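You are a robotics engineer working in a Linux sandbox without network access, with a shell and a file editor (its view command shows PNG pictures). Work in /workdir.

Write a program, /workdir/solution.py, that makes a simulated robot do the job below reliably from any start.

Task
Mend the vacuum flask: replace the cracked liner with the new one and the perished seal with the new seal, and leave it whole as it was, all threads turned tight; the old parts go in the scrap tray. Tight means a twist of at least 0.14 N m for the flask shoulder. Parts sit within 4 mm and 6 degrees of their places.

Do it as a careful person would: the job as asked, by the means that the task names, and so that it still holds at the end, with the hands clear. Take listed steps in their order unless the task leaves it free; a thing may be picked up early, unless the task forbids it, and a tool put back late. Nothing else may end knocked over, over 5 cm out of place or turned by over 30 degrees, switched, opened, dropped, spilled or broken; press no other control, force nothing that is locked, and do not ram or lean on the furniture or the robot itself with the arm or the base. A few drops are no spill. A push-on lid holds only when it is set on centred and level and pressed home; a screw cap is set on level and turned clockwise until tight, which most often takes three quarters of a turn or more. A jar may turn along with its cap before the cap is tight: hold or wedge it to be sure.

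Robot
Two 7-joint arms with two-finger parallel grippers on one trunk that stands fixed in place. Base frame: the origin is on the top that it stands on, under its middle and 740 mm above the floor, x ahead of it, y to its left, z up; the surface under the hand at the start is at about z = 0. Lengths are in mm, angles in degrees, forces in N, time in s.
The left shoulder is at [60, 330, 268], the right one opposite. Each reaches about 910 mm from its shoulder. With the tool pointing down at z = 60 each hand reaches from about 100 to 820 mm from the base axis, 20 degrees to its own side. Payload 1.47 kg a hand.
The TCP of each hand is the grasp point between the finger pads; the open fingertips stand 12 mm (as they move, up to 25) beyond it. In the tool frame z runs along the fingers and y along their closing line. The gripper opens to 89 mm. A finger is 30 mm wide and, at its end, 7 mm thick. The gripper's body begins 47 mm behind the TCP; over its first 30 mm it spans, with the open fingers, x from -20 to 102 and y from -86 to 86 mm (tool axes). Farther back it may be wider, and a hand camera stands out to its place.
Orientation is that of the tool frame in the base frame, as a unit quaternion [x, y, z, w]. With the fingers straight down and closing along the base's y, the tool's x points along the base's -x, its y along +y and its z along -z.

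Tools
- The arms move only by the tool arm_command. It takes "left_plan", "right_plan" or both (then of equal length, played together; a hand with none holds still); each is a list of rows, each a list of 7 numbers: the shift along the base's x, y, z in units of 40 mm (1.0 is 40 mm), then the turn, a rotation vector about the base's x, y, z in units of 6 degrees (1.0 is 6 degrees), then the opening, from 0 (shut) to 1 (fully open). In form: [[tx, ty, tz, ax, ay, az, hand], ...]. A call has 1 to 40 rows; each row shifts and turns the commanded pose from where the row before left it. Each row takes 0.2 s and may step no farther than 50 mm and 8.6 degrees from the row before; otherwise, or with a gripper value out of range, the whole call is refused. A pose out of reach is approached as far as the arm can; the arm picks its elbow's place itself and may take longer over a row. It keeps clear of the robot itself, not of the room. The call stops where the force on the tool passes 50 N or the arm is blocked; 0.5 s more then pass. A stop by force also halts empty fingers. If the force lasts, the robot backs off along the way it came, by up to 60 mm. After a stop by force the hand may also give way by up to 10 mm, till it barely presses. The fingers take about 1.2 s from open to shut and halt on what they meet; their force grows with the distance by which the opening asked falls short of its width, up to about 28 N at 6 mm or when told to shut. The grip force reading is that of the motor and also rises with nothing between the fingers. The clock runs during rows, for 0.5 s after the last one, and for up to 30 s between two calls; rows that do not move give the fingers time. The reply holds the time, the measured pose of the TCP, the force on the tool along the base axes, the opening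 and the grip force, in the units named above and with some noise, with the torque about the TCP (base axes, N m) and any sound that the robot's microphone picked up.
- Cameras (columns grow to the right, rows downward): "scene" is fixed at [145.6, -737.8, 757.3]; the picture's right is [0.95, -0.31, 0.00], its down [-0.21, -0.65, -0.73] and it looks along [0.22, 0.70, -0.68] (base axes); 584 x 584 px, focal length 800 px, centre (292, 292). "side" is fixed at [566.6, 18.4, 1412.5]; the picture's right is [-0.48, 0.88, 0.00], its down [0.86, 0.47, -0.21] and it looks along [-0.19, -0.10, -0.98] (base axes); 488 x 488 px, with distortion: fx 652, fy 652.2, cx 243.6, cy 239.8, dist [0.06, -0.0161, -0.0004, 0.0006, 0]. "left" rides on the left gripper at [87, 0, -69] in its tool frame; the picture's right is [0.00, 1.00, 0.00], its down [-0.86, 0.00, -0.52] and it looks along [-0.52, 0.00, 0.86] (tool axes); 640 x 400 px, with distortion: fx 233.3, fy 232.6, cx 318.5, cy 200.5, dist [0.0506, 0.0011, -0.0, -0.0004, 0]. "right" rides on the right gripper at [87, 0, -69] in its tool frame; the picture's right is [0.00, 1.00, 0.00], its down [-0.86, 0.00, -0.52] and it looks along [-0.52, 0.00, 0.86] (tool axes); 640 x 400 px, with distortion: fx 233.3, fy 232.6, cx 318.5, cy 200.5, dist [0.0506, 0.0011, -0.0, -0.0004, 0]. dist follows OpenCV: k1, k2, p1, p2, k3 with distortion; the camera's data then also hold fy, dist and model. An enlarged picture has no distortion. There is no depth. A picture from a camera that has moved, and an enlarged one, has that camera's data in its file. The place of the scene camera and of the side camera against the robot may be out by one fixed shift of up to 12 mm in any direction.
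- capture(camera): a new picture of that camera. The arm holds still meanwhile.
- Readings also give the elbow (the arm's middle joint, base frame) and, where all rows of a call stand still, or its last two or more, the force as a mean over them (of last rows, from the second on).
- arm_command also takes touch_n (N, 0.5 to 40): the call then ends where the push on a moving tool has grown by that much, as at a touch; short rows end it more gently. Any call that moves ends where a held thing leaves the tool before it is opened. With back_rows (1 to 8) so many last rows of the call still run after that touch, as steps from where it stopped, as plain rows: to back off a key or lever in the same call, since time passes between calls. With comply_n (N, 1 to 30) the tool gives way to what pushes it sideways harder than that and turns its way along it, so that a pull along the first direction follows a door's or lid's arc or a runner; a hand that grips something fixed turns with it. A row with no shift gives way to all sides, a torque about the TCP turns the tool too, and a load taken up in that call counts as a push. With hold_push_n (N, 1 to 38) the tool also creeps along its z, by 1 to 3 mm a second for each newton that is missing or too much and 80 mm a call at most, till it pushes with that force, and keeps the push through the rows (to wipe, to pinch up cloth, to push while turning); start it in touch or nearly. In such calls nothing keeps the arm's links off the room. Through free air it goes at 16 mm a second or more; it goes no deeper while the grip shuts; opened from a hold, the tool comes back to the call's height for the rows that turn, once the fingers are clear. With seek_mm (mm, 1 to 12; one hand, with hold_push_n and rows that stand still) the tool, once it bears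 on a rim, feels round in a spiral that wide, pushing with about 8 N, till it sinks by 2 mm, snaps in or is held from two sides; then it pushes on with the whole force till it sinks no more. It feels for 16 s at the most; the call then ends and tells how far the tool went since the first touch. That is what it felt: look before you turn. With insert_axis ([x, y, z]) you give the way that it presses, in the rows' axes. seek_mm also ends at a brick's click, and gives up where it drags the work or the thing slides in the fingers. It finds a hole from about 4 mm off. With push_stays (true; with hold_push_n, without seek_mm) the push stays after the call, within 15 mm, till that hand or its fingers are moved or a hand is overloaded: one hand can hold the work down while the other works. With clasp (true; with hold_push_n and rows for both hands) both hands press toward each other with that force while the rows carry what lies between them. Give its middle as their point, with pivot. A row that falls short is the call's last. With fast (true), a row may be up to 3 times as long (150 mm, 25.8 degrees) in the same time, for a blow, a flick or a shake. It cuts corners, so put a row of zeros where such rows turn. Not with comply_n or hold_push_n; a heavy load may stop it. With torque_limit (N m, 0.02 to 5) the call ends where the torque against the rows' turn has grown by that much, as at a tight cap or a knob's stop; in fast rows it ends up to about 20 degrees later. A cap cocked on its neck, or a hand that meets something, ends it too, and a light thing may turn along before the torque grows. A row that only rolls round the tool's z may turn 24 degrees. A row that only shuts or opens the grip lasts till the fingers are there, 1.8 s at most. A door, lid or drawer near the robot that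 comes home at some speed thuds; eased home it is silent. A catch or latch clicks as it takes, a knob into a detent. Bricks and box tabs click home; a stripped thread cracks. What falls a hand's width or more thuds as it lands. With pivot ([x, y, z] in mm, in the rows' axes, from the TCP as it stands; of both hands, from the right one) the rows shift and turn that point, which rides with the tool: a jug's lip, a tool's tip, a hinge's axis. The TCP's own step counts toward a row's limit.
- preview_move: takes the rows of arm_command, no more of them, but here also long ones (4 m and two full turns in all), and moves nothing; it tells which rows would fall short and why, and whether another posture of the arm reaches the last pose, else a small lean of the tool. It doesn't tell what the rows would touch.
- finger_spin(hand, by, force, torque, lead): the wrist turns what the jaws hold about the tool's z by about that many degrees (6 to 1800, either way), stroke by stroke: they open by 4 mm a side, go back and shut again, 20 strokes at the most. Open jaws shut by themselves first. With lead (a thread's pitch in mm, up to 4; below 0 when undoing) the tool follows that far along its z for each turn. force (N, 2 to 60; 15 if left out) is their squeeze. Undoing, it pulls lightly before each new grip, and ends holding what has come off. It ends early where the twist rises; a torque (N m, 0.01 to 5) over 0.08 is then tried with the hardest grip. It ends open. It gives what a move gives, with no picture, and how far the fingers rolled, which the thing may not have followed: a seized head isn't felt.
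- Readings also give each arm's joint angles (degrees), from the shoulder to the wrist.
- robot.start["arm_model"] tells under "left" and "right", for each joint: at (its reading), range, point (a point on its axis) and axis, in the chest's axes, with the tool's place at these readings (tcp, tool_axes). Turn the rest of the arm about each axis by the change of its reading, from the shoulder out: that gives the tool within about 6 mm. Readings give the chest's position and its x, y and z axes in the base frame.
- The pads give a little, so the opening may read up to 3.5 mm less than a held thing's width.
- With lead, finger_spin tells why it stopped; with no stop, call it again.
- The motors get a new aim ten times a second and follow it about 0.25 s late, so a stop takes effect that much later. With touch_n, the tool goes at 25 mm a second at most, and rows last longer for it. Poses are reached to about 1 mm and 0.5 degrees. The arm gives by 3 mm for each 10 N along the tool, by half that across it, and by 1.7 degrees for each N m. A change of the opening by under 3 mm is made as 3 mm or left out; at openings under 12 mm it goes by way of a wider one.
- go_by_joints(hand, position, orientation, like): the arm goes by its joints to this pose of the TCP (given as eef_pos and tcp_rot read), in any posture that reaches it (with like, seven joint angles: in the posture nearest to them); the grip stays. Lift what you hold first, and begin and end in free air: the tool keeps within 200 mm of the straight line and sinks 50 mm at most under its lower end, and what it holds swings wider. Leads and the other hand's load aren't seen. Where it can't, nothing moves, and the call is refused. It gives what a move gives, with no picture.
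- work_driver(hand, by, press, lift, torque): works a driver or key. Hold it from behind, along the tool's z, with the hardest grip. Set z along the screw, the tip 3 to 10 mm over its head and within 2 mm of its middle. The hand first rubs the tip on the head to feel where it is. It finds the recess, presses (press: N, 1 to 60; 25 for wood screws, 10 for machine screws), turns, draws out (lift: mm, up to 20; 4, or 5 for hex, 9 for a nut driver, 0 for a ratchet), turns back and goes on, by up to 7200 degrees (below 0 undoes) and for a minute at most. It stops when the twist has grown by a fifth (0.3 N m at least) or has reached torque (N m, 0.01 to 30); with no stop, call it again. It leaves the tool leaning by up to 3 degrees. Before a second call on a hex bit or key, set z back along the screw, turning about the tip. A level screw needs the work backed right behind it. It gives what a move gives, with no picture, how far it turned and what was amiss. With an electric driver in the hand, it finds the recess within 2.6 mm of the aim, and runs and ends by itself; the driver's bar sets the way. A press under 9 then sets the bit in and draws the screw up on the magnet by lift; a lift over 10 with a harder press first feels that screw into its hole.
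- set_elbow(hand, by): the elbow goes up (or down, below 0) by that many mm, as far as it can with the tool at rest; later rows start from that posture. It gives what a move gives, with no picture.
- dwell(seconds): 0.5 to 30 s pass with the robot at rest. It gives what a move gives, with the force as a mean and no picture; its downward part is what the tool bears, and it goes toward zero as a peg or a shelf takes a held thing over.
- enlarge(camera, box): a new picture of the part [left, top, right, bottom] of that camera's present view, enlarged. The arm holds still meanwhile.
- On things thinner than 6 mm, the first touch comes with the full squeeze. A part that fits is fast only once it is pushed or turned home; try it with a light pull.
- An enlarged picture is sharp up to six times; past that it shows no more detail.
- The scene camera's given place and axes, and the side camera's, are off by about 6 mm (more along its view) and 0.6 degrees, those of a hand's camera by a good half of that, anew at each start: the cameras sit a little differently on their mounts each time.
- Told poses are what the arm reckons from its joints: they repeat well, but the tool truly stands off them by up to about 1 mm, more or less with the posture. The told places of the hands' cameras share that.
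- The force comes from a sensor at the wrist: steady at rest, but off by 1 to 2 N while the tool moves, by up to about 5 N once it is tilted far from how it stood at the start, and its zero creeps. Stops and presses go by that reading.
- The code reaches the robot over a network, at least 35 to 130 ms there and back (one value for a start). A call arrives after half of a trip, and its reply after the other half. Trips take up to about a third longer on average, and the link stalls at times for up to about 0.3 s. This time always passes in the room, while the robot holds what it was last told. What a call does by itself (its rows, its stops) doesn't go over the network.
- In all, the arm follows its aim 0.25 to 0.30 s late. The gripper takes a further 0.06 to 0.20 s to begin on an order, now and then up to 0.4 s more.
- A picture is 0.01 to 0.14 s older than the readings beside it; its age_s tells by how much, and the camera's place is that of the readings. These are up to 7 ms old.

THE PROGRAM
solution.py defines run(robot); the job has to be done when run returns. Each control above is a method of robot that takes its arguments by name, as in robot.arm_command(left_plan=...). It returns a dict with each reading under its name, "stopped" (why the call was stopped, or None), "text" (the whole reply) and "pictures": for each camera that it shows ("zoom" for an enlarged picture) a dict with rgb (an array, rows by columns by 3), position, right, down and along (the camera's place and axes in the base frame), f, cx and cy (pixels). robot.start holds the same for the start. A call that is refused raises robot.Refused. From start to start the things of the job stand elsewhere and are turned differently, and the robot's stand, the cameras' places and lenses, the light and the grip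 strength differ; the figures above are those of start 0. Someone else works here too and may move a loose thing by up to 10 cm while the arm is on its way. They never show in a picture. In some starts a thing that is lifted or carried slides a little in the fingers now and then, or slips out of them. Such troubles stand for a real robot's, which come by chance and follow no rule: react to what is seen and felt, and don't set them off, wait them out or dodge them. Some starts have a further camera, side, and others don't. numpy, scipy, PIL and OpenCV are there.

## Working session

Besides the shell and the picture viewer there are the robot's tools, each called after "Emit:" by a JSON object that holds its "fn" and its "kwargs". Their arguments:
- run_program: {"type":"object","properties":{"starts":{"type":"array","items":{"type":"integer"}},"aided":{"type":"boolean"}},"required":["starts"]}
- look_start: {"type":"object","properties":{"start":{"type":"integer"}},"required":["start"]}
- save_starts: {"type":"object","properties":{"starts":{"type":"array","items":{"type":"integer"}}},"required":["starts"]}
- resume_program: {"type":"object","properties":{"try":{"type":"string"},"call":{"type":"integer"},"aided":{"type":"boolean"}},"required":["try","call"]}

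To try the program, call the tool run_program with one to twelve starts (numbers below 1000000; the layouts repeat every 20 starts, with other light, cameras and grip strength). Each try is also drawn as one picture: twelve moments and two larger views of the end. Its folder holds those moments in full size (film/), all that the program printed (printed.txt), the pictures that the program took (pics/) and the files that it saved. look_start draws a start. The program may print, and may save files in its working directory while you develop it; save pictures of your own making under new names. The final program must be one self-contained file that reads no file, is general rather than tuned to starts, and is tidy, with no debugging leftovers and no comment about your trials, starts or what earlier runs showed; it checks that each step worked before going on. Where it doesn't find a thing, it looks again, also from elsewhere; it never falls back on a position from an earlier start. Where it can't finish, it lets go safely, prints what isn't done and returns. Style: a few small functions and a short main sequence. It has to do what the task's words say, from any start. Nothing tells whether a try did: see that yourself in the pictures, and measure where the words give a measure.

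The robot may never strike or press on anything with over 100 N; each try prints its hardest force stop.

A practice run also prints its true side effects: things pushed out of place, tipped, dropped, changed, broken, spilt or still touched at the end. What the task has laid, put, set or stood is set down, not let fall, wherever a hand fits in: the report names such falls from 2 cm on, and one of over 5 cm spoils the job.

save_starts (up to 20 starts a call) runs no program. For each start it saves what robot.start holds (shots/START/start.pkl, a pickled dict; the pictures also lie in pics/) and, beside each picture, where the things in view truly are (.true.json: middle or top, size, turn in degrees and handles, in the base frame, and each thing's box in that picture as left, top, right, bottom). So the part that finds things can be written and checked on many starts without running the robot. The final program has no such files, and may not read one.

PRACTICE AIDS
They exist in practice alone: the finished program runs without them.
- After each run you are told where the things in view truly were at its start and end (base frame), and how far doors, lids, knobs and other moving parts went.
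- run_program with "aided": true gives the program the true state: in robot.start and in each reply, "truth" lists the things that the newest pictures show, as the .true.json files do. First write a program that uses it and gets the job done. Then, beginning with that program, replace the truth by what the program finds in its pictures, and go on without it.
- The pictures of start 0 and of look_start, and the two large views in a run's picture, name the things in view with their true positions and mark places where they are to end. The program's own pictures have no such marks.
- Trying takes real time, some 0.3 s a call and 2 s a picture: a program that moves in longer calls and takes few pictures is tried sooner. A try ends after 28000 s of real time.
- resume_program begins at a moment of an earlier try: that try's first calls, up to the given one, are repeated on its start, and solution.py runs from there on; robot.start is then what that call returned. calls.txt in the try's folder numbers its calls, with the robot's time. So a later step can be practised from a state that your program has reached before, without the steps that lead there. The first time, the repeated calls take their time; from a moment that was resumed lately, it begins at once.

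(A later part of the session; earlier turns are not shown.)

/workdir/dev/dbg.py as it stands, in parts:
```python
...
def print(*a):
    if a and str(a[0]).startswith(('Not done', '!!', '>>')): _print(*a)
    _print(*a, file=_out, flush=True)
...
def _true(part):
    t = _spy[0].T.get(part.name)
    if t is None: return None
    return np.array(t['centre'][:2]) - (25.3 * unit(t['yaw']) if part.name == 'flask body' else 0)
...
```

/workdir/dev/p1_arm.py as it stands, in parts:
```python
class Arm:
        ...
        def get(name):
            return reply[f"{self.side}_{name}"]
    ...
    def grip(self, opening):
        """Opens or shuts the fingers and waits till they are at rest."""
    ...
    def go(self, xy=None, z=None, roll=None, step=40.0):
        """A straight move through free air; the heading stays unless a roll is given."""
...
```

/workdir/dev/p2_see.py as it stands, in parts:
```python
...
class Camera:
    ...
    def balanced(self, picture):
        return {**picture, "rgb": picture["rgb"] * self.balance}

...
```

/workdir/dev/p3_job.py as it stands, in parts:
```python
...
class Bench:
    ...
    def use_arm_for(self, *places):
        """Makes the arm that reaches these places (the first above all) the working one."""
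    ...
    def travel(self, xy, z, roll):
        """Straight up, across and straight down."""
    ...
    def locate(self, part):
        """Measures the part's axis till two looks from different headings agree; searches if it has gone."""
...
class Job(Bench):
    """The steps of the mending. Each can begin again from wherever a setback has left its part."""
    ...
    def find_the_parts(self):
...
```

```bash
cd /workdir && cat dev/k.sh dev/x.sh dev/elib.py dev/seal_tab.py; ls; ls dev; ls tries 2>/dev/null | tail -12
```

```text
#!/bin/bash
# key lines of a run
grep -h "STEP\|LOCATED\|PEAK\|TRAY\|PRESS\|SCREW\|TIGHT\|PULL\|!!\|Not done\|SIGHT\|REFUSED" runs/$1/log.txt | grep -v "${2:-zzzz}" | cut -c1-${W:-150}
#!/bin/bash
cd /workdir; cat dev/p0_head.py dev/p2_see.py dev/p1_arm.py dev/p3_job.py dev/elib.py $1 dev/dbg.py > solution.py


def proj(p, X):
    r = np.array(X, float) - p['position']; d = r @ p['along']
    return p['cx'] + p['f'] * (r @ p['right']) / d, p['cy'] + p['f'] * (r @ p['down']) / d
_scene = [None]
def peek(robot, arm, name, tag='', own=True, scene=True, at=None):
    if scene:
        if _scene[0] is None: _scene[0] = robot.capture(camera='scene')['pictures']['scene']
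        u, v = proj(_scene[0], at if at is not None else np.r_[arm.pos[:2], 198])
        robot.enlarge(camera='scene', box=[int(u - 45), int(v - 35), int(u + 45), int(v + 35)])
    if own: robot.enlarge(camera=arm.side, box=[246, 215, 390, 340])
    t = robot.T.get(name)
    print('>>', tag, 'z', arm.pos[2], 'w', arm.width, 'g', arm.squeeze, 'Fz', arm.push, t and (t['centre'], t['tilt'], t['foot_top_z']))
def tr(robot, arm, name):
    robot.enlarge(camera=arm.side, box=[246, 215, 390, 340]); t = robot.T.get(name)
    return f"{t['centre'][:2]} t{t['tilt']} {t['foot_top_z']}"
def rise(arm, z, step=3):
    for _ in range(4):
        if arm.aim[2] < z - 0.7: arm.lift(z - arm.aim[2], step=step)
def st(arm): return f"w{arm.width} g{arm.squeeze} F{arm.push:.1f}"
def settle(arm, xy, tol=0.25):
    for i in range(6):
        e = xy - arm.pos[:2]
        if np.linalg.norm(e) < tol: break
        arm.play([arm.row((*e, 0))] + [arm.row()] * 2); arm.aim[:2] += e
    return i
def raise_ring(robot, arm, N, xy, pinches=(42.0, 41.6, 42.3, 41.2, 41.9, 41.5)):
    out = ''
    for pinch in pinches:
        arm.grip(58); arm.go(xy); arm.lower(189)
        arm.grip(pinch); f0 = arm.push; out += f' [{st(arm)}'
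        rise(arm, 215)
        if arm.push > f0 - 1.3: arm.grip(38)
        out += f' > {st(arm)}'
        if arm.width < 39.5 and arm.push > f0 - 1.3:
            rise(arm, 222.3); out += f' > {st(arm)}'
            if arm.width < 39.5 and arm.push > f0 - 1.3 and arm.squeeze < 5: return True, out + ']'
        out += f' {tr(robot, arm, N)}]'
        if arm.push < f0 - 1.3: arm.lower(185, touch=3)
    return False, out
def seated(s): return ' t0 [186' in s or ' t1 [186' in s or ' t1 [185' in s
def nudge(robot, arm, N, c, turns=(90, 0, 45, -45), w=44):
    out = ''; r0 = arm.roll
    for turn in turns:
        arm.grip(64); arm.go(c); arm.go(z=205); arm.go(roll=r0 + turn)
        arm.grip(w); a = st(arm); arm.grip(64); s = tr(robot, arm, N); out += f' [{turn} {a} {s}]'
        if seated(s): break
    arm.go(roll=r0)
    return seated(s), out
def job_from_truth(robot, side):
    job = Job(robot); job.arm = getattr(job, side); arm = job.arm; arm.opening = arm.width
    for c in ('scene', side): robot.capture(camera=c)
    for p in job.parts:
        t = robot.T.get(p.name)
        if t: p.xy = _true(p); p.foot = t['foot_top_z'][0]
    if 'cork stopper' in robot.T: job.shoulder.foot = robot.T['cork stopper']['foot_top_z'][1] - 113
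    if robot.tray: job.tray = np.array(robot.tray[:2], float)
    return job
def pull2(robot, job, seal, liner):
    arm = job.arm; N = seal.name; out = ''
    for pinch in (42.0, 41.6, 42.3, 41.2, 41.9):
        sg = job.sight(seal, arm.heading); xy = arm.camera.place(sg); d = xy - liner.xy; ang = np.degrees(np.arctan2(d[1], d[0]))
        roll = min((wrap(ang + t - arm.bearing(liner.xy)) for t in (0, 180)), key=abs)
        arm.opening = 66; job.travel(xy, 235, roll); arm.lower(189); f0 = arm.push
        for o in (pinch, pinch, pinch, 38):
            if o != arm.opening: arm.grip(o)
            arm.lift(8.4, step=3)
            if arm.push < f0 - 1.3: arm.lower(185); out += 'L'; break
        else:
            if arm.width < 39.5 and arm.squeeze < 5:
                job.grasp(seal); return out
            out += 'S'
        arm.grip(64); arm.go(z=245)
    raise Setback('no ' + out)
import sys,re,numpy as np
np.set_printoptions(precision=1,suppress=True)
for run in sys.argv[1:]:
    L=open(f'runs/{run}/log.txt').read().split('\n'); S=None; last=None; state=0
    for i,l in enumerate(L):
        m=re.match(r'\s+LOCATED (new seal|new liner) \[(.*?), (.*?)\] err \[(.*?)\]',l)
        if m:
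            xy=np.array([float(m[2]),float(m[3])]); err=np.array(m[4].split(),float)
            if m[1]=='new seal':
                if not state: S=(xy,err); g=None
            else: Ln=(xy,err); state=1 if S else 0; seq=[]
        m=re.match(r'\s*(\d+) .*? p=\[(.*?), (.*?), (.*?)\] h=(\S+) F=\[.*?, .*?, (.*?)\] M.* w=(\S+) g=(\S+)',l)
        if m:
            p=np.array([float(m[k]) for k in (2,3,4)]); h=float(m[5]); w=float(m[7])
            if S and g is None and w<23 and p[2]<40: g=(p,h)
            if state and p[2]<225: seq.append((int(m[1]),p,h,w,float(m[8]),float(m[6])))
        if l.startswith('   CANT') and state and g:
            state=0; u=lambda a:np.array([np.cos(np.radians(a)),np.sin(np.radians(a))])
            n,p,h=seq[0][:3]; F=np.array([u(h),u(h+90)])
            a=(S[0]-S[1]-g[0][:2])@u(g[1]); a2=(S[0]-g[0][:2])@u(g[1])
            k=[q for q in seq if q[3]>30][0]; off=F@(k[1][:2]-Ln[0])
            c=l.split(); print(run[4:],k[0],'pick scatter %.1f'%a2,'pick vis %.1f'%(a-a2),'place scatter',off,'liner vis',F@Ln[1],'sum',off+F@Ln[1]+[a,0],'CANT',c[1],'rel dir',round((float(c[2])-h+180)%360-180),'|',' '.join(f'z{q[1][2]:.0f}w{q[3]:.1f}g{q[4]:.0f}' for q in seq[1:7]))
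dev
pics
runs
shots
solution.py
start0
v
b.sh
data.py
dbg.py
e1.py
e2.py
e3.py
e4.py
e5.py
e6.py
e7.py
e8.py
e9.py
elib.py
k.sh
kin.py
lay.py
lib0.py
mont.py
p0_head.py
p1_arm.py
p2_see.py
p3_job.py
p3_old.py
seal_tab.py
show.sh
t1.py
t10.py
t11.py
t12.py
t13.py
t14.py
t15.py
t16.py
t17.py
t18.py
t19.py
t2.py
t20.py
t21.py
t3.py
t4.py
t5.py
t6.py
t7.py
t8.py
t9.py
x.sh
```

```bash
cd /workdir && ls runs | tail -14; python3 dev/seal_tab.py $(ls runs | grep ^048); cat dev/e8.py; cat dev/e9.py; cat dev/data.py; cat dev/mont.py
```

```text
044_start7
045_start7
046_start7
047_start7
048_start0
048_start1
048_start10
048_start13
048_start2
048_start3
048_start4
048_start5
048_start7
048_start9
start0 242 pick scatter -0.1 pick vis -1.0 place scatter [0.3 0.5] liner vis [ 0.4 -1.1] sum [-0.5 -0.7] CANT 1.26 rel dir -23 | z221w40.4g1 z219w40.4g1 z208w40.8g2 z210w44.8g0 z210w59.6g0
start1 194 pick scatter -0.4 pick vis -0.7 place scatter [-0.1  0.2] liner vis [0.1 1.4] sum [-1.1  1.6] CANT 3.75 rel dir 94 | z221w40.3g0 z220w40.3g0 z208w40.3g0 z208w45.6g0 z208w60.5g0
start13 195 pick scatter -0.8 pick vis -0.7 place scatter [-0.4 -0.1] liner vis [-0.4  0.7] sum [-2.3  0.6] CANT 2.69 rel dir -178 | z220w40.9g0 z218w37.1g1 z216w39.9g1 z216w45.1g0 z217w59.8g0
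start13 263 pick scatter -0.9 pick vis 0.1 place scatter [ 0.8 -0.4] liner vis [0.  0.7] sum [0.1 0.3] CANT 1.15 rel dir -3 | z220w39.9g1 z200w42.0g5 z200w42.0g6 z199w44.8g0 z199w59.8g0
start2 223 pick scatter -0.5 pick vis -0.7 place scatter [ 0.3 -0.4] liner vis [-0.5 -1.2] sum [-1.4 -1.6] CANT 0.98 rel dir -50 | z220w40.8g0 z212w43.5g6 z210w44.0g8 z210w45.2g0 z210w60.4g0
start3 191 pick scatter 0.2 pick vis 0.9 place scatter [-0.3  0.4] liner vis [0.1 0.9] sum [1.  1.3] CANT 1.0 rel dir 68 | z222w40.0g1 z214w43.2g8 z213w43.6g11 z213w44.8g0 z213w60.0g0
start4 213 pick scatter 0.3 pick vis 1.2 place scatter [0.5 0.5] liner vis [-1.7 -1. ] sum [ 0.2 -0.5] CANT 3.25 rel dir -1 | z221w40.8g1 z215w38.8g3 z214w37.6g0 z214w44.8g0 z213w59.6g0
start5 205 pick scatter 0.6 pick vis 1.0 place scatter [ 0.5 -0.2] liner vis [-0.9 -1.1] sum [ 1.2 -1.3] CANT 0.31 rel dir -5 | z220w39.7g1 z217w40.9g3 z216w40.9g2 z216w45.5g0 z216w60.3g0
start7 210 pick scatter -0.5 pick vis 0.7 place scatter [0.4 0.5] liner vis [0.2 1.5] sum [0.8 2. ] CANT 0.24 rel dir -15 | z222w40.5g1 z219w42.0g4 z218w42.0g4 z219w45.2g0 z218w60.4g0
start9 197 pick scatter 0.3 pick vis -1.1 place scatter [ 0.5 -0.3] liner vis [-1.  -0.8] sum [-1.3 -1.1] CANT 0.2 rel dir -61 | z221w40.4g1 z206w43.6g10 z206w43.6g11 z206w44.8g0 z206w60.0g0


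OFFS = [(0, 0), (0, -1.2), (0, -2.5), (0, 1), (1, -1.2), (-1, -1.2), (1.5, 0), (-1.5, -2), (2, -1)]
def run(robot):
    job = job_from_truth(robot, 'right'); arm = job.arm; seal, liner = job.new_seal, job.new_liner; N = seal.name
    rng = np.random.default_rng(1)
    job.use_arm_for(seal.xy, liner.xy)
    for off in OFFS:
        try: job.straddle(seal, 25)
        except Setback as e: print('>>', e); job.straddle(seal, 25)
        a0 = (seal.xy - arm.pos[:2]) @ unit(arm.heading)
        job.grasp(seal); robot.enlarge(camera=arm.side, box=[246, 190, 390, 315])
        job.locate(liner)
        roll = job.stance(liner.xy, 220)[1]; F = frame(arm.bearing(liner.xy) + roll)
        job.set_down(liner.xy - a0 * F[0] + off @ F, liner.top, liner.top, roll)
        arm.grip(40); got = F @ (arm.pos[:2] - liner.xy) + [a0, 0]; S = [tr(robot, arm, N)]
        hit = arm.lower(199, touch=5, step=3) and arm.lower(199, touch=5, step=3); S.append(tr(robot, arm, N) + f' {st(arm)}' + ' HIT' * hit)
        arm.grip(45); S.append(tr(robot, arm, N))
        arm.play([arm.row((*(k * F[1]), 0)) for k in (1, 1, 0, -1, -1, -1, -1, 0, 1, 1)])
        S.append(tr(robot, arm, N))
        arm.grip(60); s = tr(robot, arm, N)
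        job.let_go(186); rec = ''
        for k in range(2):
            if seated(s): break
            sg = job.sight(seal, arm.heading)
            if sg is None: rec += ' unseen'; break
            d = arm.camera.place(sg) - liner.xy; ang = np.degrees(np.arctan2(d[1], d[0])); rec += f' [shift {np.linalg.norm(d):.1f} ang {ang:.0f}'
            roll = min((wrap(ang + t - arm.bearing(liner.xy)) for t in (90, -90)), key=abs)
            arm.opening = 66; job.travel(liner.xy - 1.5 * unit(ang), 235, roll); arm.lower(200); arm.grip(44); rec += ' ' + st(arm); arm.grip(60)
            s = tr(robot, arm, N); rec += f' {s}]'; arm.go(z=240)
        print('>>', np.round(liner.xy, 1), robot.T['new liner']['centre'][:2], got, '=>', ' > '.join(x.split('] ', 1)[1].replace('.0', '') for x in S), rec)
        try:
            print('>>    pull', pull2(robot, job, seal, liner))
        except Setback as e:
            print('>> PULL FAILED', e, tr(robot, arm, N)); break
        job.set_down(np.array([420., -225.]) + rng.uniform(-15, 15, 2), 0, 0); job.let_go(0)


def run(robot):
    job = job_from_truth(robot, 'right'); arm = job.arm; seal, liner = job.new_seal, job.new_liner; N = seal.name
    arm.grip(64); arm.go(z=245)
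    for pinch in (42, 41.5, 41, 42):
        sg = job.sight(seal, arm.heading); xy = arm.camera.place(sg); d = xy - liner.xy; ang = np.degrees(np.arctan2(d[1], d[0]))
        roll = min((wrap(ang + t - arm.bearing(liner.xy)) for t in (0, 180)), key=abs)
        arm.opening = 66; job.travel(xy, 235, roll); arm.lower(189); f0 = arm.push
        print('>> shift', d, ang, tr(robot, arm, N))
        for o in (pinch, pinch, pinch, 38):
            arm.grip(o); arm.lift(8.4, step=3); print('>>  ', o, arm.pos[2], st(arm), tr(robot, arm, N))
            if arm.push < f0 - 1.3: arm.lower(185); break
        else:
            if arm.width < 39.5:
                arm.grip(0); arm.lift(15); print('>> shut', st(arm), tr(robot, arm, N)); break
        arm.grip(64); arm.go(z=245)
import pickle,glob,os,numpy as np,cv2
def load(run):
    L=pickle.load(open(f'{run}/log.pkl','rb'))
    fs=sorted(f for f in glob.glob(f'{run}/pics/*.png') if not os.path.basename(f).startswith('000'))
    fs=sorted(fs,key=lambda f:int(os.path.basename(f).split('_')[0]))
    assert len(L)==len(fs),(run,len(L),len(fs))
    T={}
    for l,f in zip(L,fs):
        for t in l['truth'] or []:
            if 'centre' in t: T[t['name']]=t
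            if t['name']=='scrap tray' and 'top' in t: T['tray']=t
        l['T']=dict(T); l['file']=f
    return L
def pic(l):
    return dict(l['pic'],rgb=cv2.imread(l['file'])[...,::-1].copy())
def truth(l,name):
    t=l['T'][name]; xy=np.array(t['centre'][:2],float)
    if name=='flask body': xy-=25.3*np.array([np.cos(np.radians(t['yaw'])),np.sin(np.radians(t['yaw']))])
    top=t['foot_top_z'][1]
    if name=='flask shoulder':
        t=l['T'].get('cork stopper'); top=t['foot_top_z'][1] if t else 236
    return xy,top
import json
def startpic(run,side):
    if not os.path.exists(f'{run}/pics/000_{side}.json'): run='runs/033_'+run.split('_')[-1]
    p=json.load(open(f'{run}/pics/000_{side}.json')); p={k:np.array(v) if isinstance(v,list) else v for k,v in p.items()}
    p['rgb']=cv2.imread(f'{run}/pics/000_{side}.png')[...,::-1]; return p
import sys,glob
from PIL import Image, ImageDraw
# usage: mont.py out cols height files...
out=sys.argv[1]; cols=int(sys.argv[2]); H=int(sys.argv[3]); fs=sys.argv[4:]
ims=[]
for f in fs:
    m=Image.open(f).convert('RGB'); m=m.resize((int(m.width*H/m.height),H),Image.LANCZOS)
    ImageDraw.Draw(m).text((3,3),'/'.join(f.split('/')[-3:]).replace('/pics',''),fill=(255,255,0)); ims.append(m)
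rows=[ims[i:i+cols] for i in range(0,len(ims),cols)]
W=max(sum(m.width for m in r) for r in rows)
M=Image.new('RGB',(W,H*len(rows)))
for j,r in enumerate(rows):
    x=0
    for m in r: M.paste(m,(x,j*H)); x+=m.width
M.save(out)
```

```bash
cd /workdir && d=$(ls -d runs/048_start4*); sed -n '/STEP fit_the_seal/,$p' $d/log.txt | cut -c1-190 | sed -n '28,120p'
```

```text
 192  395.4 r 11  p=[390.2, -310.0, 299.7] h=4 F=[-0.5, -1.2, -0.6] M=[0.15, -0.03, -0.03] w=59.6 g=0.1 j=[-3, -16, 5, 120, 1, 91, -2]
 193  396.6 r 3  p=[338.9, -313.1, 300.0] h=4 F=[-0.5, -1.2, -0.4] M=[0.16, -0.04, -0.03] w=59.2 g=0.0 j=[-2, -26, 5, 128, 2, 93, -2]
 194  400.0 r 14  p=[372.7, -399.0, 299.7] h=80 F=[-0.7, 0.5, -0.3] M=[-0.09, -0.09, 0.02] w=59.2 g=0.1 j=[13, -34, -20, 134, -11, 79, -81]
 195 r enlarge locate:new seal
      T new seal [383.0, -314.0, 6.0] yaw -116.0 tilt 0 [0.0, 12.0]
   PEAK sight [ 379.8 -316.6] 0.86
   SIGHT new seal [381.96, -313.65] [0.0, 0.0]
 196  405.4 r 23  p=[399.2, -224.7, 299.8] h=-100 F=[-0.6, 0.2, -0.3] M=[-0.04, -0.07, 0.02] w=59.2 g=0.0 j=[-18, -28, 28, 128, 13, 77, 105]
 197 r enlarge locate:new seal
   PEAK sight [ 383.8 -311.3] 0.85
   SIGHT new seal [381.57, -314.18] [0.0, 0.0]
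   LOCATED new seal [381.77, -313.91] err [-1.2  0.1] cam [-3.26, 2.1, 0.06, -0.34]
 198  408.7 r 13  p=[381.0, -313.8, 300.2] h=-0 F=[-0.5, 0.3, -0.1] M=[-0.05, -0.06, 0.01] w=66.4 g=0.2 j=[1, -31, 2, 134, 1, 77, 2]
 199  411.3 r 10  p=[380.3, -313.7, 41.5] h=-0 F=[-0.5, 0.1, -0.1] M=[-0.04, -0.06, 0.01] w=66.4 g=0.1 j=[0, -5, 3, 160, 1, 25, 3]
 200 r capture straddle:new seal
   THERE new seal 1.0 0.76
 201  413.1 r 5 {'touch_n': 3.0} p=[381.1, -313.9, 25.1] h=-0 F=[-0.5, 0.2, -0.1] M=[-0.03, -0.04, 0.02] w=66.4 g=0.2 j=[0, -1, 2, 160, 0, 21, 3]
 202  415.3 r 3  p=[381.5, -313.8, 26.1] h=-0 F=[-0.6, 0.12, 0.95] M=[-0.06, -0.09, 0.02] w=20.8 g=27.7 j=[0, -1, 2, 160, 0, 21, 3]
 203  417.3 r 7  p=[380.7, -314.2, 40.0] h=-0 F=[-0.52, 0.07, -0.31] M=[-0.03, -0.06, 0.01] w=20.8 g=27.9 j=[0, -4, 2, 160, 1, 25, 2]
 204  420.3 r 12  p=[380.3, -313.8, 300.1] h=-0 F=[-0.3, 0.3, -0.3] M=[-0.04, -0.03, 0.02] w=20.8 g=28.0 j=[1, -31, 2, 134, 1, 77, 2]
 205  423.9 r 14  p=[221.6, 141.0, 300.0] h=-20 F=[-0.3, 0.3, -0.5] M=[-0.04, -0.03, 0.02] w=20.8 g=27.9 j=[8, 8, 67, 101, -8, 76, 97]
 206 r enlarge locate:new liner
      T new seal [222.0, 141.0, 280.0] yaw -133.0 tilt 1 [274.0, 287.0]
   PEAK sight [303.3 112.4] 0.76
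   SIGHT new liner [305.64, 109.25] 
 207  429.3 r 23  p=[390.7, 77.5, 299.6] h=160 F=[-0.6, 0.2, -0.2] M=[-0.04, -0.07, 0.02] w=20.8 g=27.7 j=[-13, 40, 90, 91, -39, 89, -82]
 208 r enlarge locate:new liner
      T new seal [389.0, 79.0, 280.0] yaw 46.0 tilt 0 [274.0, 286.0]
   PEAK sight [308.6 105.6] 0.82
   SIGHT new liner [306.33, 108.84] 
   LOCATED new liner [305.99, 109.04] err [-0. -2.] cam [-3.35, 2.12, 0.13, -0.35]
 209  432.6 r 13  p=[306.4, 109.7, 299.7] h=60 F=[-0.3, 0.2, -0.4] M=[-0.04, -0.03, 0.02] w=20.8 g=27.9 j=[-8, 17, 77, 99, -16, 78, 13]
 210  434.1 r 4  p=[306.1, 109.1, 234.6] h=60 F=[-0.5, 0.2, -0.2] M=[-0.05, -0.06, 0.02] w=20.8 g=28.1 j=[-6, 18, 74, 108, -19, 68, 15]
 211  435.3 r 3 {'touch_n': 2.5} p=[305.9, 109.1, 228.4] h=60 F=[-0.7, 0.2, -0.2] M=[-0.04, -0.08, 0.02] w=20.8 g=28.3 j=[-7, 20, 75, 109, -21, 67, 16]
 212  437.0 r 10 {'touch_n': 1.5} p=[307.0, 109.3, 220.9] h=60 F=[-0.5, 0.1, 0.4] M=[-0.04, -0.07, 0.02] w=20.8 g=27.4 j=[-6, 20, 74, 109, -21, 66, 16] STOP stopped in row 6 (right hand): th
 213  438.6 r 3  p=[305.8, 109.7, 220.9] h=60 F=[-0.47, 0.28, -0.07] M=[-0.04, -0.04, 0.03] w=40.8 g=0.6 j=[-6, 20, 74, 110, -21, 66, 17]
 214  440.2 r 9 {'touch_n': 5} p=[306.1, 109.6, 214.6] h=60 F=[-0.8, 0.4, -1.3] M=[-0.04, -0.09, 0.02] w=38.8 g=3.3 j=[-6, 20, 74, 110, -22, 65, 17] STOP stopped in row 5 (right hand): the f
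 215  441.4 r 7 {'touch_n': 5} p=[305.8, 109.8, 213.8] h=60 F=[-0.7, 0.6, -0.3] M=[-0.08, -0.07, 0.01] w=37.6 g=0.0 j=[-5, 20, 74, 110, -22, 65, 17] STOP stopped in row 3 (right hand): the f
 216  442.8 r 3  p=[305.9, 109.7, 213.6] h=60 F=[-0.7, 0.34, -0.03] M=[-0.07, -0.07, 0.02] w=44.8 g=0.1 j=[-5, 20, 73, 110, -22, 65, 17]
 217  444.5 r 3  p=[306.2, 109.4, 213.4] h=60 F=[-0.67, 0.3, -0.12] M=[-0.05, -0.08, 0.01] w=59.6 g=0.1 j=[-5, 21, 73, 110, -22, 66, 17]
 218  445.7 r 3  p=[305.3, 109.6, 243.2] h=60 F=[-0.6, 0.4, -0.2] M=[-0.05, -0.07, 0.02] w=59.6 g=0.1 j=[-7, 18, 75, 107, -19, 69, 15]
 219  447.1 r 4  p=[306.1, 109.1, 300.6] h=60 F=[-0.7, 0.1, -0.2] M=[-0.03, -0.09, 0.02] w=59.6 g=0.0 j=[-8, 16, 77, 99, -16, 78, 12]
 220  449.9 r 11  p=[373.7, 48.5, 300.3] h=140 F=[-0.6, 0.5, -0.4] M=[-0.09, -0.06, 0.01] w=59.6 g=0.0 j=[-25, 33, 96, 100, -33, 84, -65]
 221 r enlarge locate:new seal
      T new seal [308.0, 115.0, 194.0] yaw -44.0 tilt 35 [173.0, 215.0]
   PEAK sight [309.  109.6] 0.71
   SIGHT new seal [307.3, 112.69] [1.75, 2.74]
 222  455.3 r 23  p=[240.2, 171.7, 300.5] h=-40 F=[-0.4, 0.8, -0.3] M=[-0.14, -0.04, 0.02] w=59.6 g=0.1 j=[23, 17, 56, 92, -15, 79, 121]
 223 r enlarge locate:new seal
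   PEAK sight [306.7 118.1] 0.71
   SIGHT new seal [307.18, 113.0] [1.69, 2.77]
   LOCATED new seal [307.24, 112.84] err [-0.8 -2.2] cam [-3.38, 2.13, 0.15, -0.36]
   CANT 3.25 59.0
!! setback fit_the_seal the new seal does not sit level
 224  456.2 r 1  p=[240.2, 171.9, 300.3] h=-40 F=[-0.59, 0.51, -0.1] M=[-0.08, -0.06, 0.03] w=59.6 g=0.0 j=[23, 17, 56, 92, -15, 79, 121]
 225  457.9 r 3  p=[240.3, 171.9, 300.2] h=-40 F=[-0.58, 0.52, -0.12] M=[-0.06, -0.08, 0.03] w=75.6 g=0.1 j=[23, 17, 56, 92, -15, 79, 121]
 226  458.9 r 2  p=[239.3, 172.5, 300.4] h=-40 F=[-0.8, 0.7, -0.2] M=[-0.11, -0.1, 0.03] w=75.6 g=0.0 j=[23, 17, 56, 92, -15, 79, 121]
 227  461.9 r 12  p=[340.7, -201.1, 430.0] h=25 F=[-0.5, 0.4, -0.1] M=[-0.07, -0.06, 0.02] w=75.6 g=0.1 j=[11, -29, 9, 110, 5, 98, -6]
 228  463.0 r go_by_joints  p=[340.1, -199.5, 430.0] h=25 F=[-0.6, 0.4, -0.4] M=[-0.08, -0.08, 0.02] w=75.6 g=0.1 j=[23, -29, 1, 110, 1, 98, -1]
 229  466.6 r 15  p=[375.4, 53.9, 299.2] h=140 F=[-0.5, 0.6, -0.6] M=[-0.1, -0.06, 0.02] w=75.6 g=0.0 j=[44, 4, 7, 101, 0, 76, -89]
 230 r enlarge locate:new seal
   PEAK sight [309.  110.4] 0.68
   SIGHT new seal [306.96, 113.11] [1.72, 2.64]
 231  471.9 r 23  p=[238.7, 172.4, 299.5] h=-40 F=[-0.5, 0.7, -0.2] M=[-0.1, -0.06, 0.02] w=75.6 g=0.1 j=[65, 11, 6, 92, -1, 78, 111]
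 232 r enlarge locate:new seal
   PEAK sight [307.  117.9] 0.7
   SIGHT new seal [307.13, 112.99] [1.67, 2.8]
   LOCATED new seal [307.05, 113.05] err [-1.  -1.9] cam [-3.36, 2.13, 0.14, -0.36]
   CANT 3.26 59.0
 233  473.4 r 4  p=[222.5, 145.1, 300.3] h=-20 F=[-0.5, 0.6, -0.2] M=[-0.11, -0.05, 0.02] w=75.6 g=0.0 j=[64, 4, 8, 100, -1, 76, 92]
 234 r enlarge locate:new seal
   PEAK sight [305.2 117.3] 0.71
   SIGHT new seal [306.95, 113.14] [1.59, 2.78]
 235  478.8 r 23  p=[391.7, 79.3, 300.2] h=160 F=[-0.6, 0.4, -0.2] M=[-0.07, -0.07, 0.01] w=75.6 g=0.0 j=[42, 10, 10, 94, -1, 77, -108]
 236 r enlarge locate:new seal
   PEAK sight [309.9 110.7] 0.7
   SIGHT new seal [306.71, 113.08] [1.7, 2.65]
   LOCATED new seal [306.83, 113.11] err [-1.2 -1.9] cam [-3.35, 2.14, 0.13, -0.37]
 237  482.1 r 13  p=[306.3, 113.3, 300.0] h=60 F=[-0.5, 0.6, -0.2] M=[-0.1, -0.05, 0.02] w=65.6 g=0.1 j=[51, 6, 10, 98, -1, 76, 2]
 238  483.5 r 4  p=[306.5, 113.3, 227.9] h=60 F=[-0.7, 0.6, -0.1] M=[-0.11, -0.09, 0.03] w=65.6 g=0.1 j=[51, 7, 11, 108, -2, 65, 2]
 239 r capture straddle:new seal
   THERE new seal 1.0 0.65
 240  486.0 r 9 {'touch_n': 3.0} p=[306.6, 112.9, 188.6] h=60 F=[-0.7, 0.5, -0.1] M=[-0.09, -0.08, 0.02] w=65.6 g=0.1 j=[56, 9, 5, 112, -1, 59, 2]
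 241  487.8 r 3  p=[306.8, 113.2, 188.8] h=60 F=[-0.68, 0.49, -0.14] M=[-0.1, -0.09, 0.02] w=42.4 g=1.1 j=[56, 9, 5, 112, -1, 59, 2]
 242  489.6 r 6  p=[306.6, 113.1, 197.4] h=60 F=[-0.83, 0.44, -0.34] M=[-0.09, -0.09, 0.02] w=42.0 g=0.6 j=[56, 9, 5, 111, -1, 60, 2]
   PULL 42.0 197.4 42.0 0.6 -0.2
 243  490.9 r 3  p=[306.6, 113.1, 197.4] h=60 F=[-0.83, 0.47, -0.41] M=[-0.09, -0.12, 0.02] w=42.4 g=1.5 j=[56, 9, 5, 111, -1, 60, 2]
 244  492.7 r 6  p=[306.5, 113.2, 205.6] h=60 F=[-0.7, 0.53, -0.37] M=[-0.08, -0.1, 0.01] w=42.4 g=0.9 j=[56, 8, 5, 110, -1, 61, 2]
   PULL 42.0 205.6 42.4 0.9 -0.3
 245  493.9 r 3  p=[306.5, 113.2, 205.6] h=60 F=[-0.71, 0.52, -0.33] M=[-0.11, -0.08, 0.0] w=42.4 g=1.4 j=[56, 8, 5, 110, -1, 61, 2]
 246  495.7 r 6  p=[306.6, 112.7, 214.1] h=60 F=[-0.6, 0.36, -0.25] M=[-0.08, -0.07, 0.02] w=42.0 g=0.8 j=[56, 8, 5, 110, -1, 63, 2]
   PULL 42.0 214.1 42.0 0.8 -0.1
 247  497.6 r 3  p=[306.5, 112.7, 213.9] h=60 F=[-0.6, 0.36, -0.23] M=[-0.06, -0.09, 0.02] w=42.4 g=15.6 j=[56, 8, 5, 110, -1, 63, 2]
```

```bash
cd /workdir && d=$(ls -d runs/048_start4*); ls $d; grep -h "STOP" runs/048*/log.txt | sed 's/.*STOP //' | sed 's/row [0-9]*/row N/' | sort | uniq -c; sed -n '213,216p' $d/calls.txt | cut -c1-400; sed -n '/STEP fit_the_seal/,$p' $d/log.txt | grep -v "PEAK\|SIGHT" | grep "T new\|PULL\|!!\|CANT\|THERE" | cut -c1-150 | sed -n '8,120p'
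```

```text
calls.txt
film
film.png
log.pkl
log.txt
pics
printed.txt
solution.py
     13 stopped in row N (left hand): the force on the tool changed by as much as was asked; the commanded pose now li
      5 stopped in row N (left hand): the held thing left the tool; the commanded pose is now the measured one
     15 stopped in row N (right hand): the force on the tool changed by as much as was asked; the commanded pose now 
     96 stopped in row N (right hand): the force on the tool changed by as much as was asked; the commanded pose now l
     11 stopped in row N (right hand): the held thing left the tool; the commanded pose is now the measured one
     29 stopped in row N (right hand): the torque grew by the amount asked; the commanded pose is now the measured on
      5 stopped in row N (right hand): the torque grew by the amount asked; the commanded pose is now the measured one
213 438.6 s arm_command
214 440.2 s arm_command
215 441.4 s arm_command
216 442.8 s arm_command
   CANT 3.26 59.0
   THERE new seal 1.0 0.65
   PULL 42.0 197.4 42.0 0.6 -0.2
   PULL 42.0 205.6 42.4 0.9 -0.3
   PULL 42.0 214.1 42.0 0.8 -0.1
   PULL 38 222.3 42.4 17.6 -0.2
      T new seal [308.0, 117.0, 193.0] yaw -42.0 tilt 42 [169.0, 217.0]
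   THERE new seal 1.0 0.68
   PULL 41.6 197.1 43.2 3.6 -0.3
   PULL 41.6 205.9 43.2 5.1 -0.2
   PULL 41.6 214.2 42.8 3.4 -0.1
   PULL 38 222.7 42.8 15.3 -0.1
      T new seal [309.0, 118.0, 192.0] yaw -41.0 tilt 44 [169.0, 216.0]
   THERE new seal 1.0 0.69
   PULL 42.3 196.7 42.4 0.2 -0.1
   PULL 42.3 205.5 42.4 0.6 -0.1
   PULL 42.3 213.9 42.4 0.1 -0.2
   PULL 38 222.9 42.0 14.8 -0.2
      T new seal [309.0, 118.0, 192.0] yaw -40.0 tilt 47 [168.0, 216.0]
   THERE new seal 1.0 0.7
   PULL 41.2 197.1 42.0 0.3 -0.3
   PULL 41.2 205.1 42.0 0.8 -0.2
   PULL 41.2 213.9 42.0 0.1 -0.3
   PULL 38 222.2 42.4 14.4 -0.3
!! setback fit_the_seal the new seal does not come off
      T new seal [309.0, 119.0, 192.0] yaw -37.0 tilt 48 [168.0, 216.0]
   CANT 3.96 59.0
   THERE new seal 1.0 0.71
   PULL 42.0 197.5 42.4 1.1 -0.2
   PULL 42.0 205.6 42.4 1.0 -0.2
   PULL 42.0 213.6 42.4 1.1 -0.1
   PULL 38 222.5 39.6 2.8 -0.2
   THERE new seal 1.0 0.69
   PULL 41.6 196.6 42.4 2.2 -0.2
   PULL 41.6 205.2 42.0 0.5 -0.1
   PULL 41.6 213.2 42.0 0.9 -0.1
   PULL 38 221.7 42.0 11.4 -0.0
   THERE new seal 1.0 0.69
   PULL 42.3 197.0 42.4 0.1 -0.1
   PULL 42.3 204.8 42.4 0.1 -0.1
   PULL 42.3 213.6 42.4 0.1 -0.1
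   PULL 38 222.5 38.8 2.3 -0.0
!! setback fit_the_seal the new seal is not in the hand
!! setback fit_the_seal the right hand was held up on its way (None)
      T new liner [307.0, 107.0, 103.0] yaw -30.0 tilt 0 [10.0, 195.0]
      T new seal [355.0, 178.0, 21.0] yaw 147.0 tilt 90 [-6.0, 48.0]
!! setback fit_the_seal the new seal was not found
!! setback fit_the_seal the new seal was not found
!! setback fit_the_seal the new seal was not found
!! setback fit_the_seal the new seal was not found
```

```bash
cd /workdir && grep -H "REAL" runs/04[4-8]*/log.txt; for d in runs/048*; do echo $d $(wc -l < $d/calls.txt) $(ls $d/pics/*.png | wc -l) $(stat -c %y $d/log.txt | cut -c12-19); done; nproc; ls v | tail -20
```

```text
runs/044_start7/log.txt:REAL 118
runs/045_start7/log.txt:REAL 26
runs/046_start7/log.txt:REAL 88
runs/047_start7/log.txt:REAL 361
runs/048_start0/log.txt:REAL 1413
runs/048_start1/log.txt:REAL 423
runs/048_start10/log.txt:REAL 370
runs/048_start13/log.txt:REAL 543
runs/048_start2/log.txt:REAL 629
runs/048_start3/log.txt:REAL 829
runs/048_start4/log.txt:REAL 466
runs/048_start5/log.txt:REAL 792
runs/048_start7/log.txt:REAL 508
runs/048_start9/log.txt:REAL 501
runs/048_start0 832 117 02:08:56
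runs/048_start1 342 83 01:52:49
runs/048_start10 280 66 01:52:22
runs/048_start13 440 93 01:54:29
runs/048_start2 472 86 01:56:17
runs/048_start3 543 87 01:59:12
runs/048_start4 425 84 01:53:31
runs/048_start5 571 84 01:59:23
runs/048_start7 357 74 01:53:54
runs/048_start9 353 72 01:54:11
2
a.png
all_left.png
all_right.png
all_scene.png
all_side.png
m.png
s.png
z1.png
z2.png
```

```bash
cd /workdir
cat > dev/elib.py <<'E'


def proj(p, X):
    r = np.array(X, float) - p['position']; d = r @ p['along']
    return p['cx'] + p['f'] * (r @ p['right']) / d, p['cy'] + p['f'] * (r @ p['down']) / d
_scene = [None]
def side_peek(robot, at, half=45):
    if _scene[0] is None: _scene[0] = robot.capture(camera='scene')['pictures']['scene']
    u, v = proj(_scene[0], at)
    robot.enlarge(camera='scene', box=[int(u - half), int(v - half * .8), int(u + half), int(v + half * .8)])
def zoom_under(robot, arm, depth, half=56):
    """enlarged picture of the tool axis at this depth under the TCP"""
    d = np.array([-87, 0, 69 + depth]); v = 200.5 + 232.6 * (d @ [-.8554, 0, -.5179]) / (d @ [-.5179, 0, .8554])
    return arm.camera.balanced(robot.enlarge(camera=arm.side, box=[319 - half, int(v - half * .8), 319 + half, int(v + half * .8)])['pictures']['zoom'])
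def tr(robot, arm, name):
    robot.enlarge(camera=arm.side, box=[246, 215, 390, 340]); t = robot.T.get(name)
    return f"{t['centre']} t{t['tilt']}"
def st(arm): return f"z{arm.pos[2]:.0f} w{arm.width} g{arm.squeeze} F{arm.push:.1f}"
def job_from_truth(robot, side):
    job = Job(robot); job.arm = getattr(job, side); arm = job.arm; arm.opening = arm.width
    for c in ('scene', side): robot.capture(camera=c)
    for p in job.parts:
        t = robot.T.get(p.name)
        if t: p.xy = _true(p); p.foot = t['foot_top_z'][0]
    if 'cork stopper' in robot.T: job.shoulder.foot = robot.T['cork stopper']['foot_top_z'][1] - 113
    if robot.tray: job.tray = np.array(robot.tray[:2], float)
    return job
E
cat > dev/e10.py <<'E'


def run(robot):
    job = Job(robot); job.find_the_parts(); liner = job.new_liner
    job.use_arm_for(liner.xy); arm = job.arm
    job.locate(liner); job.locate(liner); xy = liner.xy.copy()
    print('>> LOC', np.round(xy, 2), robot.T['new liner']['centre'])
    arm.opening = 60
    for depth, rolls in ((90, (-120, -60, 0, 60, 120)), (20, (120, 60, 0, -60, -120))):
        for roll in rolls:
            if depth == 90: job.travel(xy, liner.top + depth, roll)
            else:
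                arm.go(xy, liner.top + depth) if roll == 120 else arm.go(roll=roll)
            print('LOOK', depth, roll); zoom_under(robot, arm, depth)
    for roll in (-45, 45):
        arm.grip(60); arm.go(roll=roll); arm.go(z=liner.top + 6)
        print('LOOK free', roll); zoom_under(robot, arm, 6)
        arm.grip(0)
        print('LOOK clamped', roll); zoom_under(robot, arm, 6)
        arm.grip(60)
        print('LOOK after', roll); zoom_under(robot, arm, 6)
    arm.go(z=300)
E
dev/x.sh dev/e10.py
```

```text
(no output)
```

Emit:
{"fn": "run_program", "kwargs": {"starts": [1,4,7,13], "aided": true}}

```text
start 1: the program ran to its end; ended at 100 s after 66 calls; force stops 0; side effects: none; picture: runs/049_start1/film.png
truly, at the start (base frame, mm): flask body middle [233.0, -90.0, 68.0], turned -86.0 degrees; new liner middle [427.0, -298.0, 96.0], turned -123.0 degrees; new seal middle [451.0, -11.0, 6.0], turned 118.0 degrees; flask cover middle [231.0, -65.0, 207.0], turned -86.0 degrees; flask shoulder middle [231.0, -65.0, 166.0], turned -86.0 degrees; scrap tray top [383.0, 250.0, 4.0], turned 90.0 degrees; liner carton middle [427.0, -298.0, 25.0], turned -123.0 degrees
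truly, at the end (base frame, mm): flask body middle [233.0, -90.0, 68.0], turned -86.0 degrees; new liner middle [427.0, -298.0, 96.0], turned -123.0 degrees; new seal middle [451.0, -11.0, 6.0], turned 118.0 degrees; flask cover middle [231.0, -65.0, 207.0], turned -86.0 degrees; flask shoulder middle [231.0, -65.0, 166.0], turned -86.0 degrees; scrap tray top [383.0, 250.0, 4.0], turned 90.0 degrees; liner carton middle [427.0, -298.0, 25.0], turned -123.0 degrees; spares carton middle [683.0, -480.0, 60.0], turned -86.0 degrees
>> LOC [ 426.1 -297.1] [427.0, -298.0, 96.0]

start 4: the program ran to its end; ended at 98 s after 66 calls; force stops 0; side effects: none; picture: runs/049_start4/film.png
truly, at the start (base frame, mm): flask body middle [282.0, 94.0, 68.0], turned -149.0 degrees; new liner middle [475.0, -156.0, 96.0], turned -82.0 degrees; new seal middle [188.0, -211.0, 6.0], turned -66.0 degrees; flask cover middle [304.0, 108.0, 207.0], turned -149.0 degrees; flask shoulder middle [304.0, 108.0, 166.0], turned -149.0 degrees; scrap tray top [333.0, 300.0, 4.0], turned 90.0 degrees; scrap tray middle [333.0, 300.0, 18.0], turned -90.0 degrees; flask leaflet middle [587.0, 203.0, 133.0], turned -93.0 degrees; liner carton middle [475.0, -156.0, 25.0], turned -82.0 degrees
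truly, at the end (base frame, mm): flask body middle [282.0, 94.0, 68.0], turned -149.0 degrees; new liner middle [475.0, -156.0, 96.0], turned -82.0 degrees; new seal middle [188.0, -211.0, 6.0], turned -66.0 degrees; flask cover middle [304.0, 108.0, 207.0], turned -149.0 degrees; flask shoulder middle [304.0, 108.0, 166.0], turned -149.0 degrees; scrap tray top [333.0, 300.0, 4.0], turned 90.0 degrees; liner carton middle [475.0, -156.0, 25.0], turned -82.0 degrees; spares carton middle [633.0, -430.0, 60.0], turned -86.0 degrees; flask leaflet middle [587.0, 203.0, 133.0], turned -93.0 degrees
>> LOC [ 473.2 -157. ] [475.0, -156.0, 96.0]

start 7: the program ran to its end; ended at 101 s after 66 calls; force stops 0; side effects: none; picture: runs/049_start7/film.png
truly, at the start (base frame, mm): flask body middle [258.0, -64.0, 68.0], turned -69.0 degrees; new liner middle [497.0, -381.0, 96.0], turned -103.0 degrees; new seal middle [424.0, -229.0, 6.0], turned 75.0 degrees; flask cover middle [249.0, -40.0, 207.0], turned -69.0 degrees; flask shoulder middle [249.0, -40.0, 166.0], turned -69.0 degrees; scrap tray top [383.0, 150.0, 4.0], turned 90.0 degrees; scrap tray middle [383.0, 150.0, 18.0], turned -90.0 degrees; flask leaflet middle [634.0, -16.0, 133.0], turned -83.0 degrees
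truly, at the end (base frame, mm): flask body middle [258.0, -64.0, 68.0], turned -69.0 degrees; new liner middle [497.0, -381.0, 96.0], turned -103.0 degrees; new seal middle [424.0, -229.0, 6.0], turned 75.0 degrees; flask cover middle [249.0, -40.0, 207.0], turned -69.0 degrees; flask shoulder middle [249.0, -40.0, 166.0], turned -69.0 degrees; scrap tray top [383.0, 150.0, 4.0], turned 90.0 degrees; liner carton middle [497.0, -381.0, 25.0], turned -103.0 degrees; spares carton middle [683.0, -580.0, 60.0], turned -86.0 degrees; flask leaflet middle [634.0, -16.0, 133.0], turned -83.0 degrees
>> LOC [ 495.6 -380.1] [497.0, -381.0, 96.0]

start 13: the program ran to its end; ended at 99 s after 66 calls; force stops 0; side effects: none; picture: runs/049_start13/film.png
truly, at the start (base frame, mm): flask body middle [260.0, -56.0, 68.0], turned -109.0 degrees; new liner middle [516.0, -141.0, 96.0], turned -79.0 degrees; new seal middle [334.0, 80.0, 6.0], turned -58.0 degrees; flask cover middle [268.0, -32.0, 207.0], turned -109.0 degrees; flask shoulder middle [268.0, -32.0, 166.0], turned -109.0 degrees; scrap tray top [383.0, 300.0, 4.0], turned 90.0 degrees; scrap tray middle [383.0, 300.0, 18.0], turned -90.0 degrees; liner carton middle [516.0, -141.0, 25.0], turned -79.0 degrees
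truly, at the end (base frame, mm): flask body middle [260.0, -56.0, 68.0], turned -109.0 degrees; new liner middle [516.0, -140.0, 96.0], turned -79.0 degrees; new seal middle [334.0, 80.0, 6.0], turned -58.0 degrees; flask cover middle [268.0, -32.0, 207.0], turned -109.0 degrees; flask shoulder middle [268.0, -32.0, 166.0], turned -109.0 degrees; scrap tray top [383.0, 300.0, 4.0], turned 90.0 degrees; liner carton middle [516.0, -141.0, 25.0], turned -79.0 degrees; spares carton middle [683.0, -430.0, 60.0], turned -86.0 degrees
>> LOC [ 515.8 -139.5] [516.0, -141.0, 96.0]
```

```bash
cd /workdir && fs=$(ls runs/049_start1/pics/*zoom*.png | tail -16); python3 dev/mont.py v/m.png 4 300 $(echo "$fs" | sed -n '1p;3p;5p;6p;8p;10p;11p;12p')
```

```text
(no output)
```

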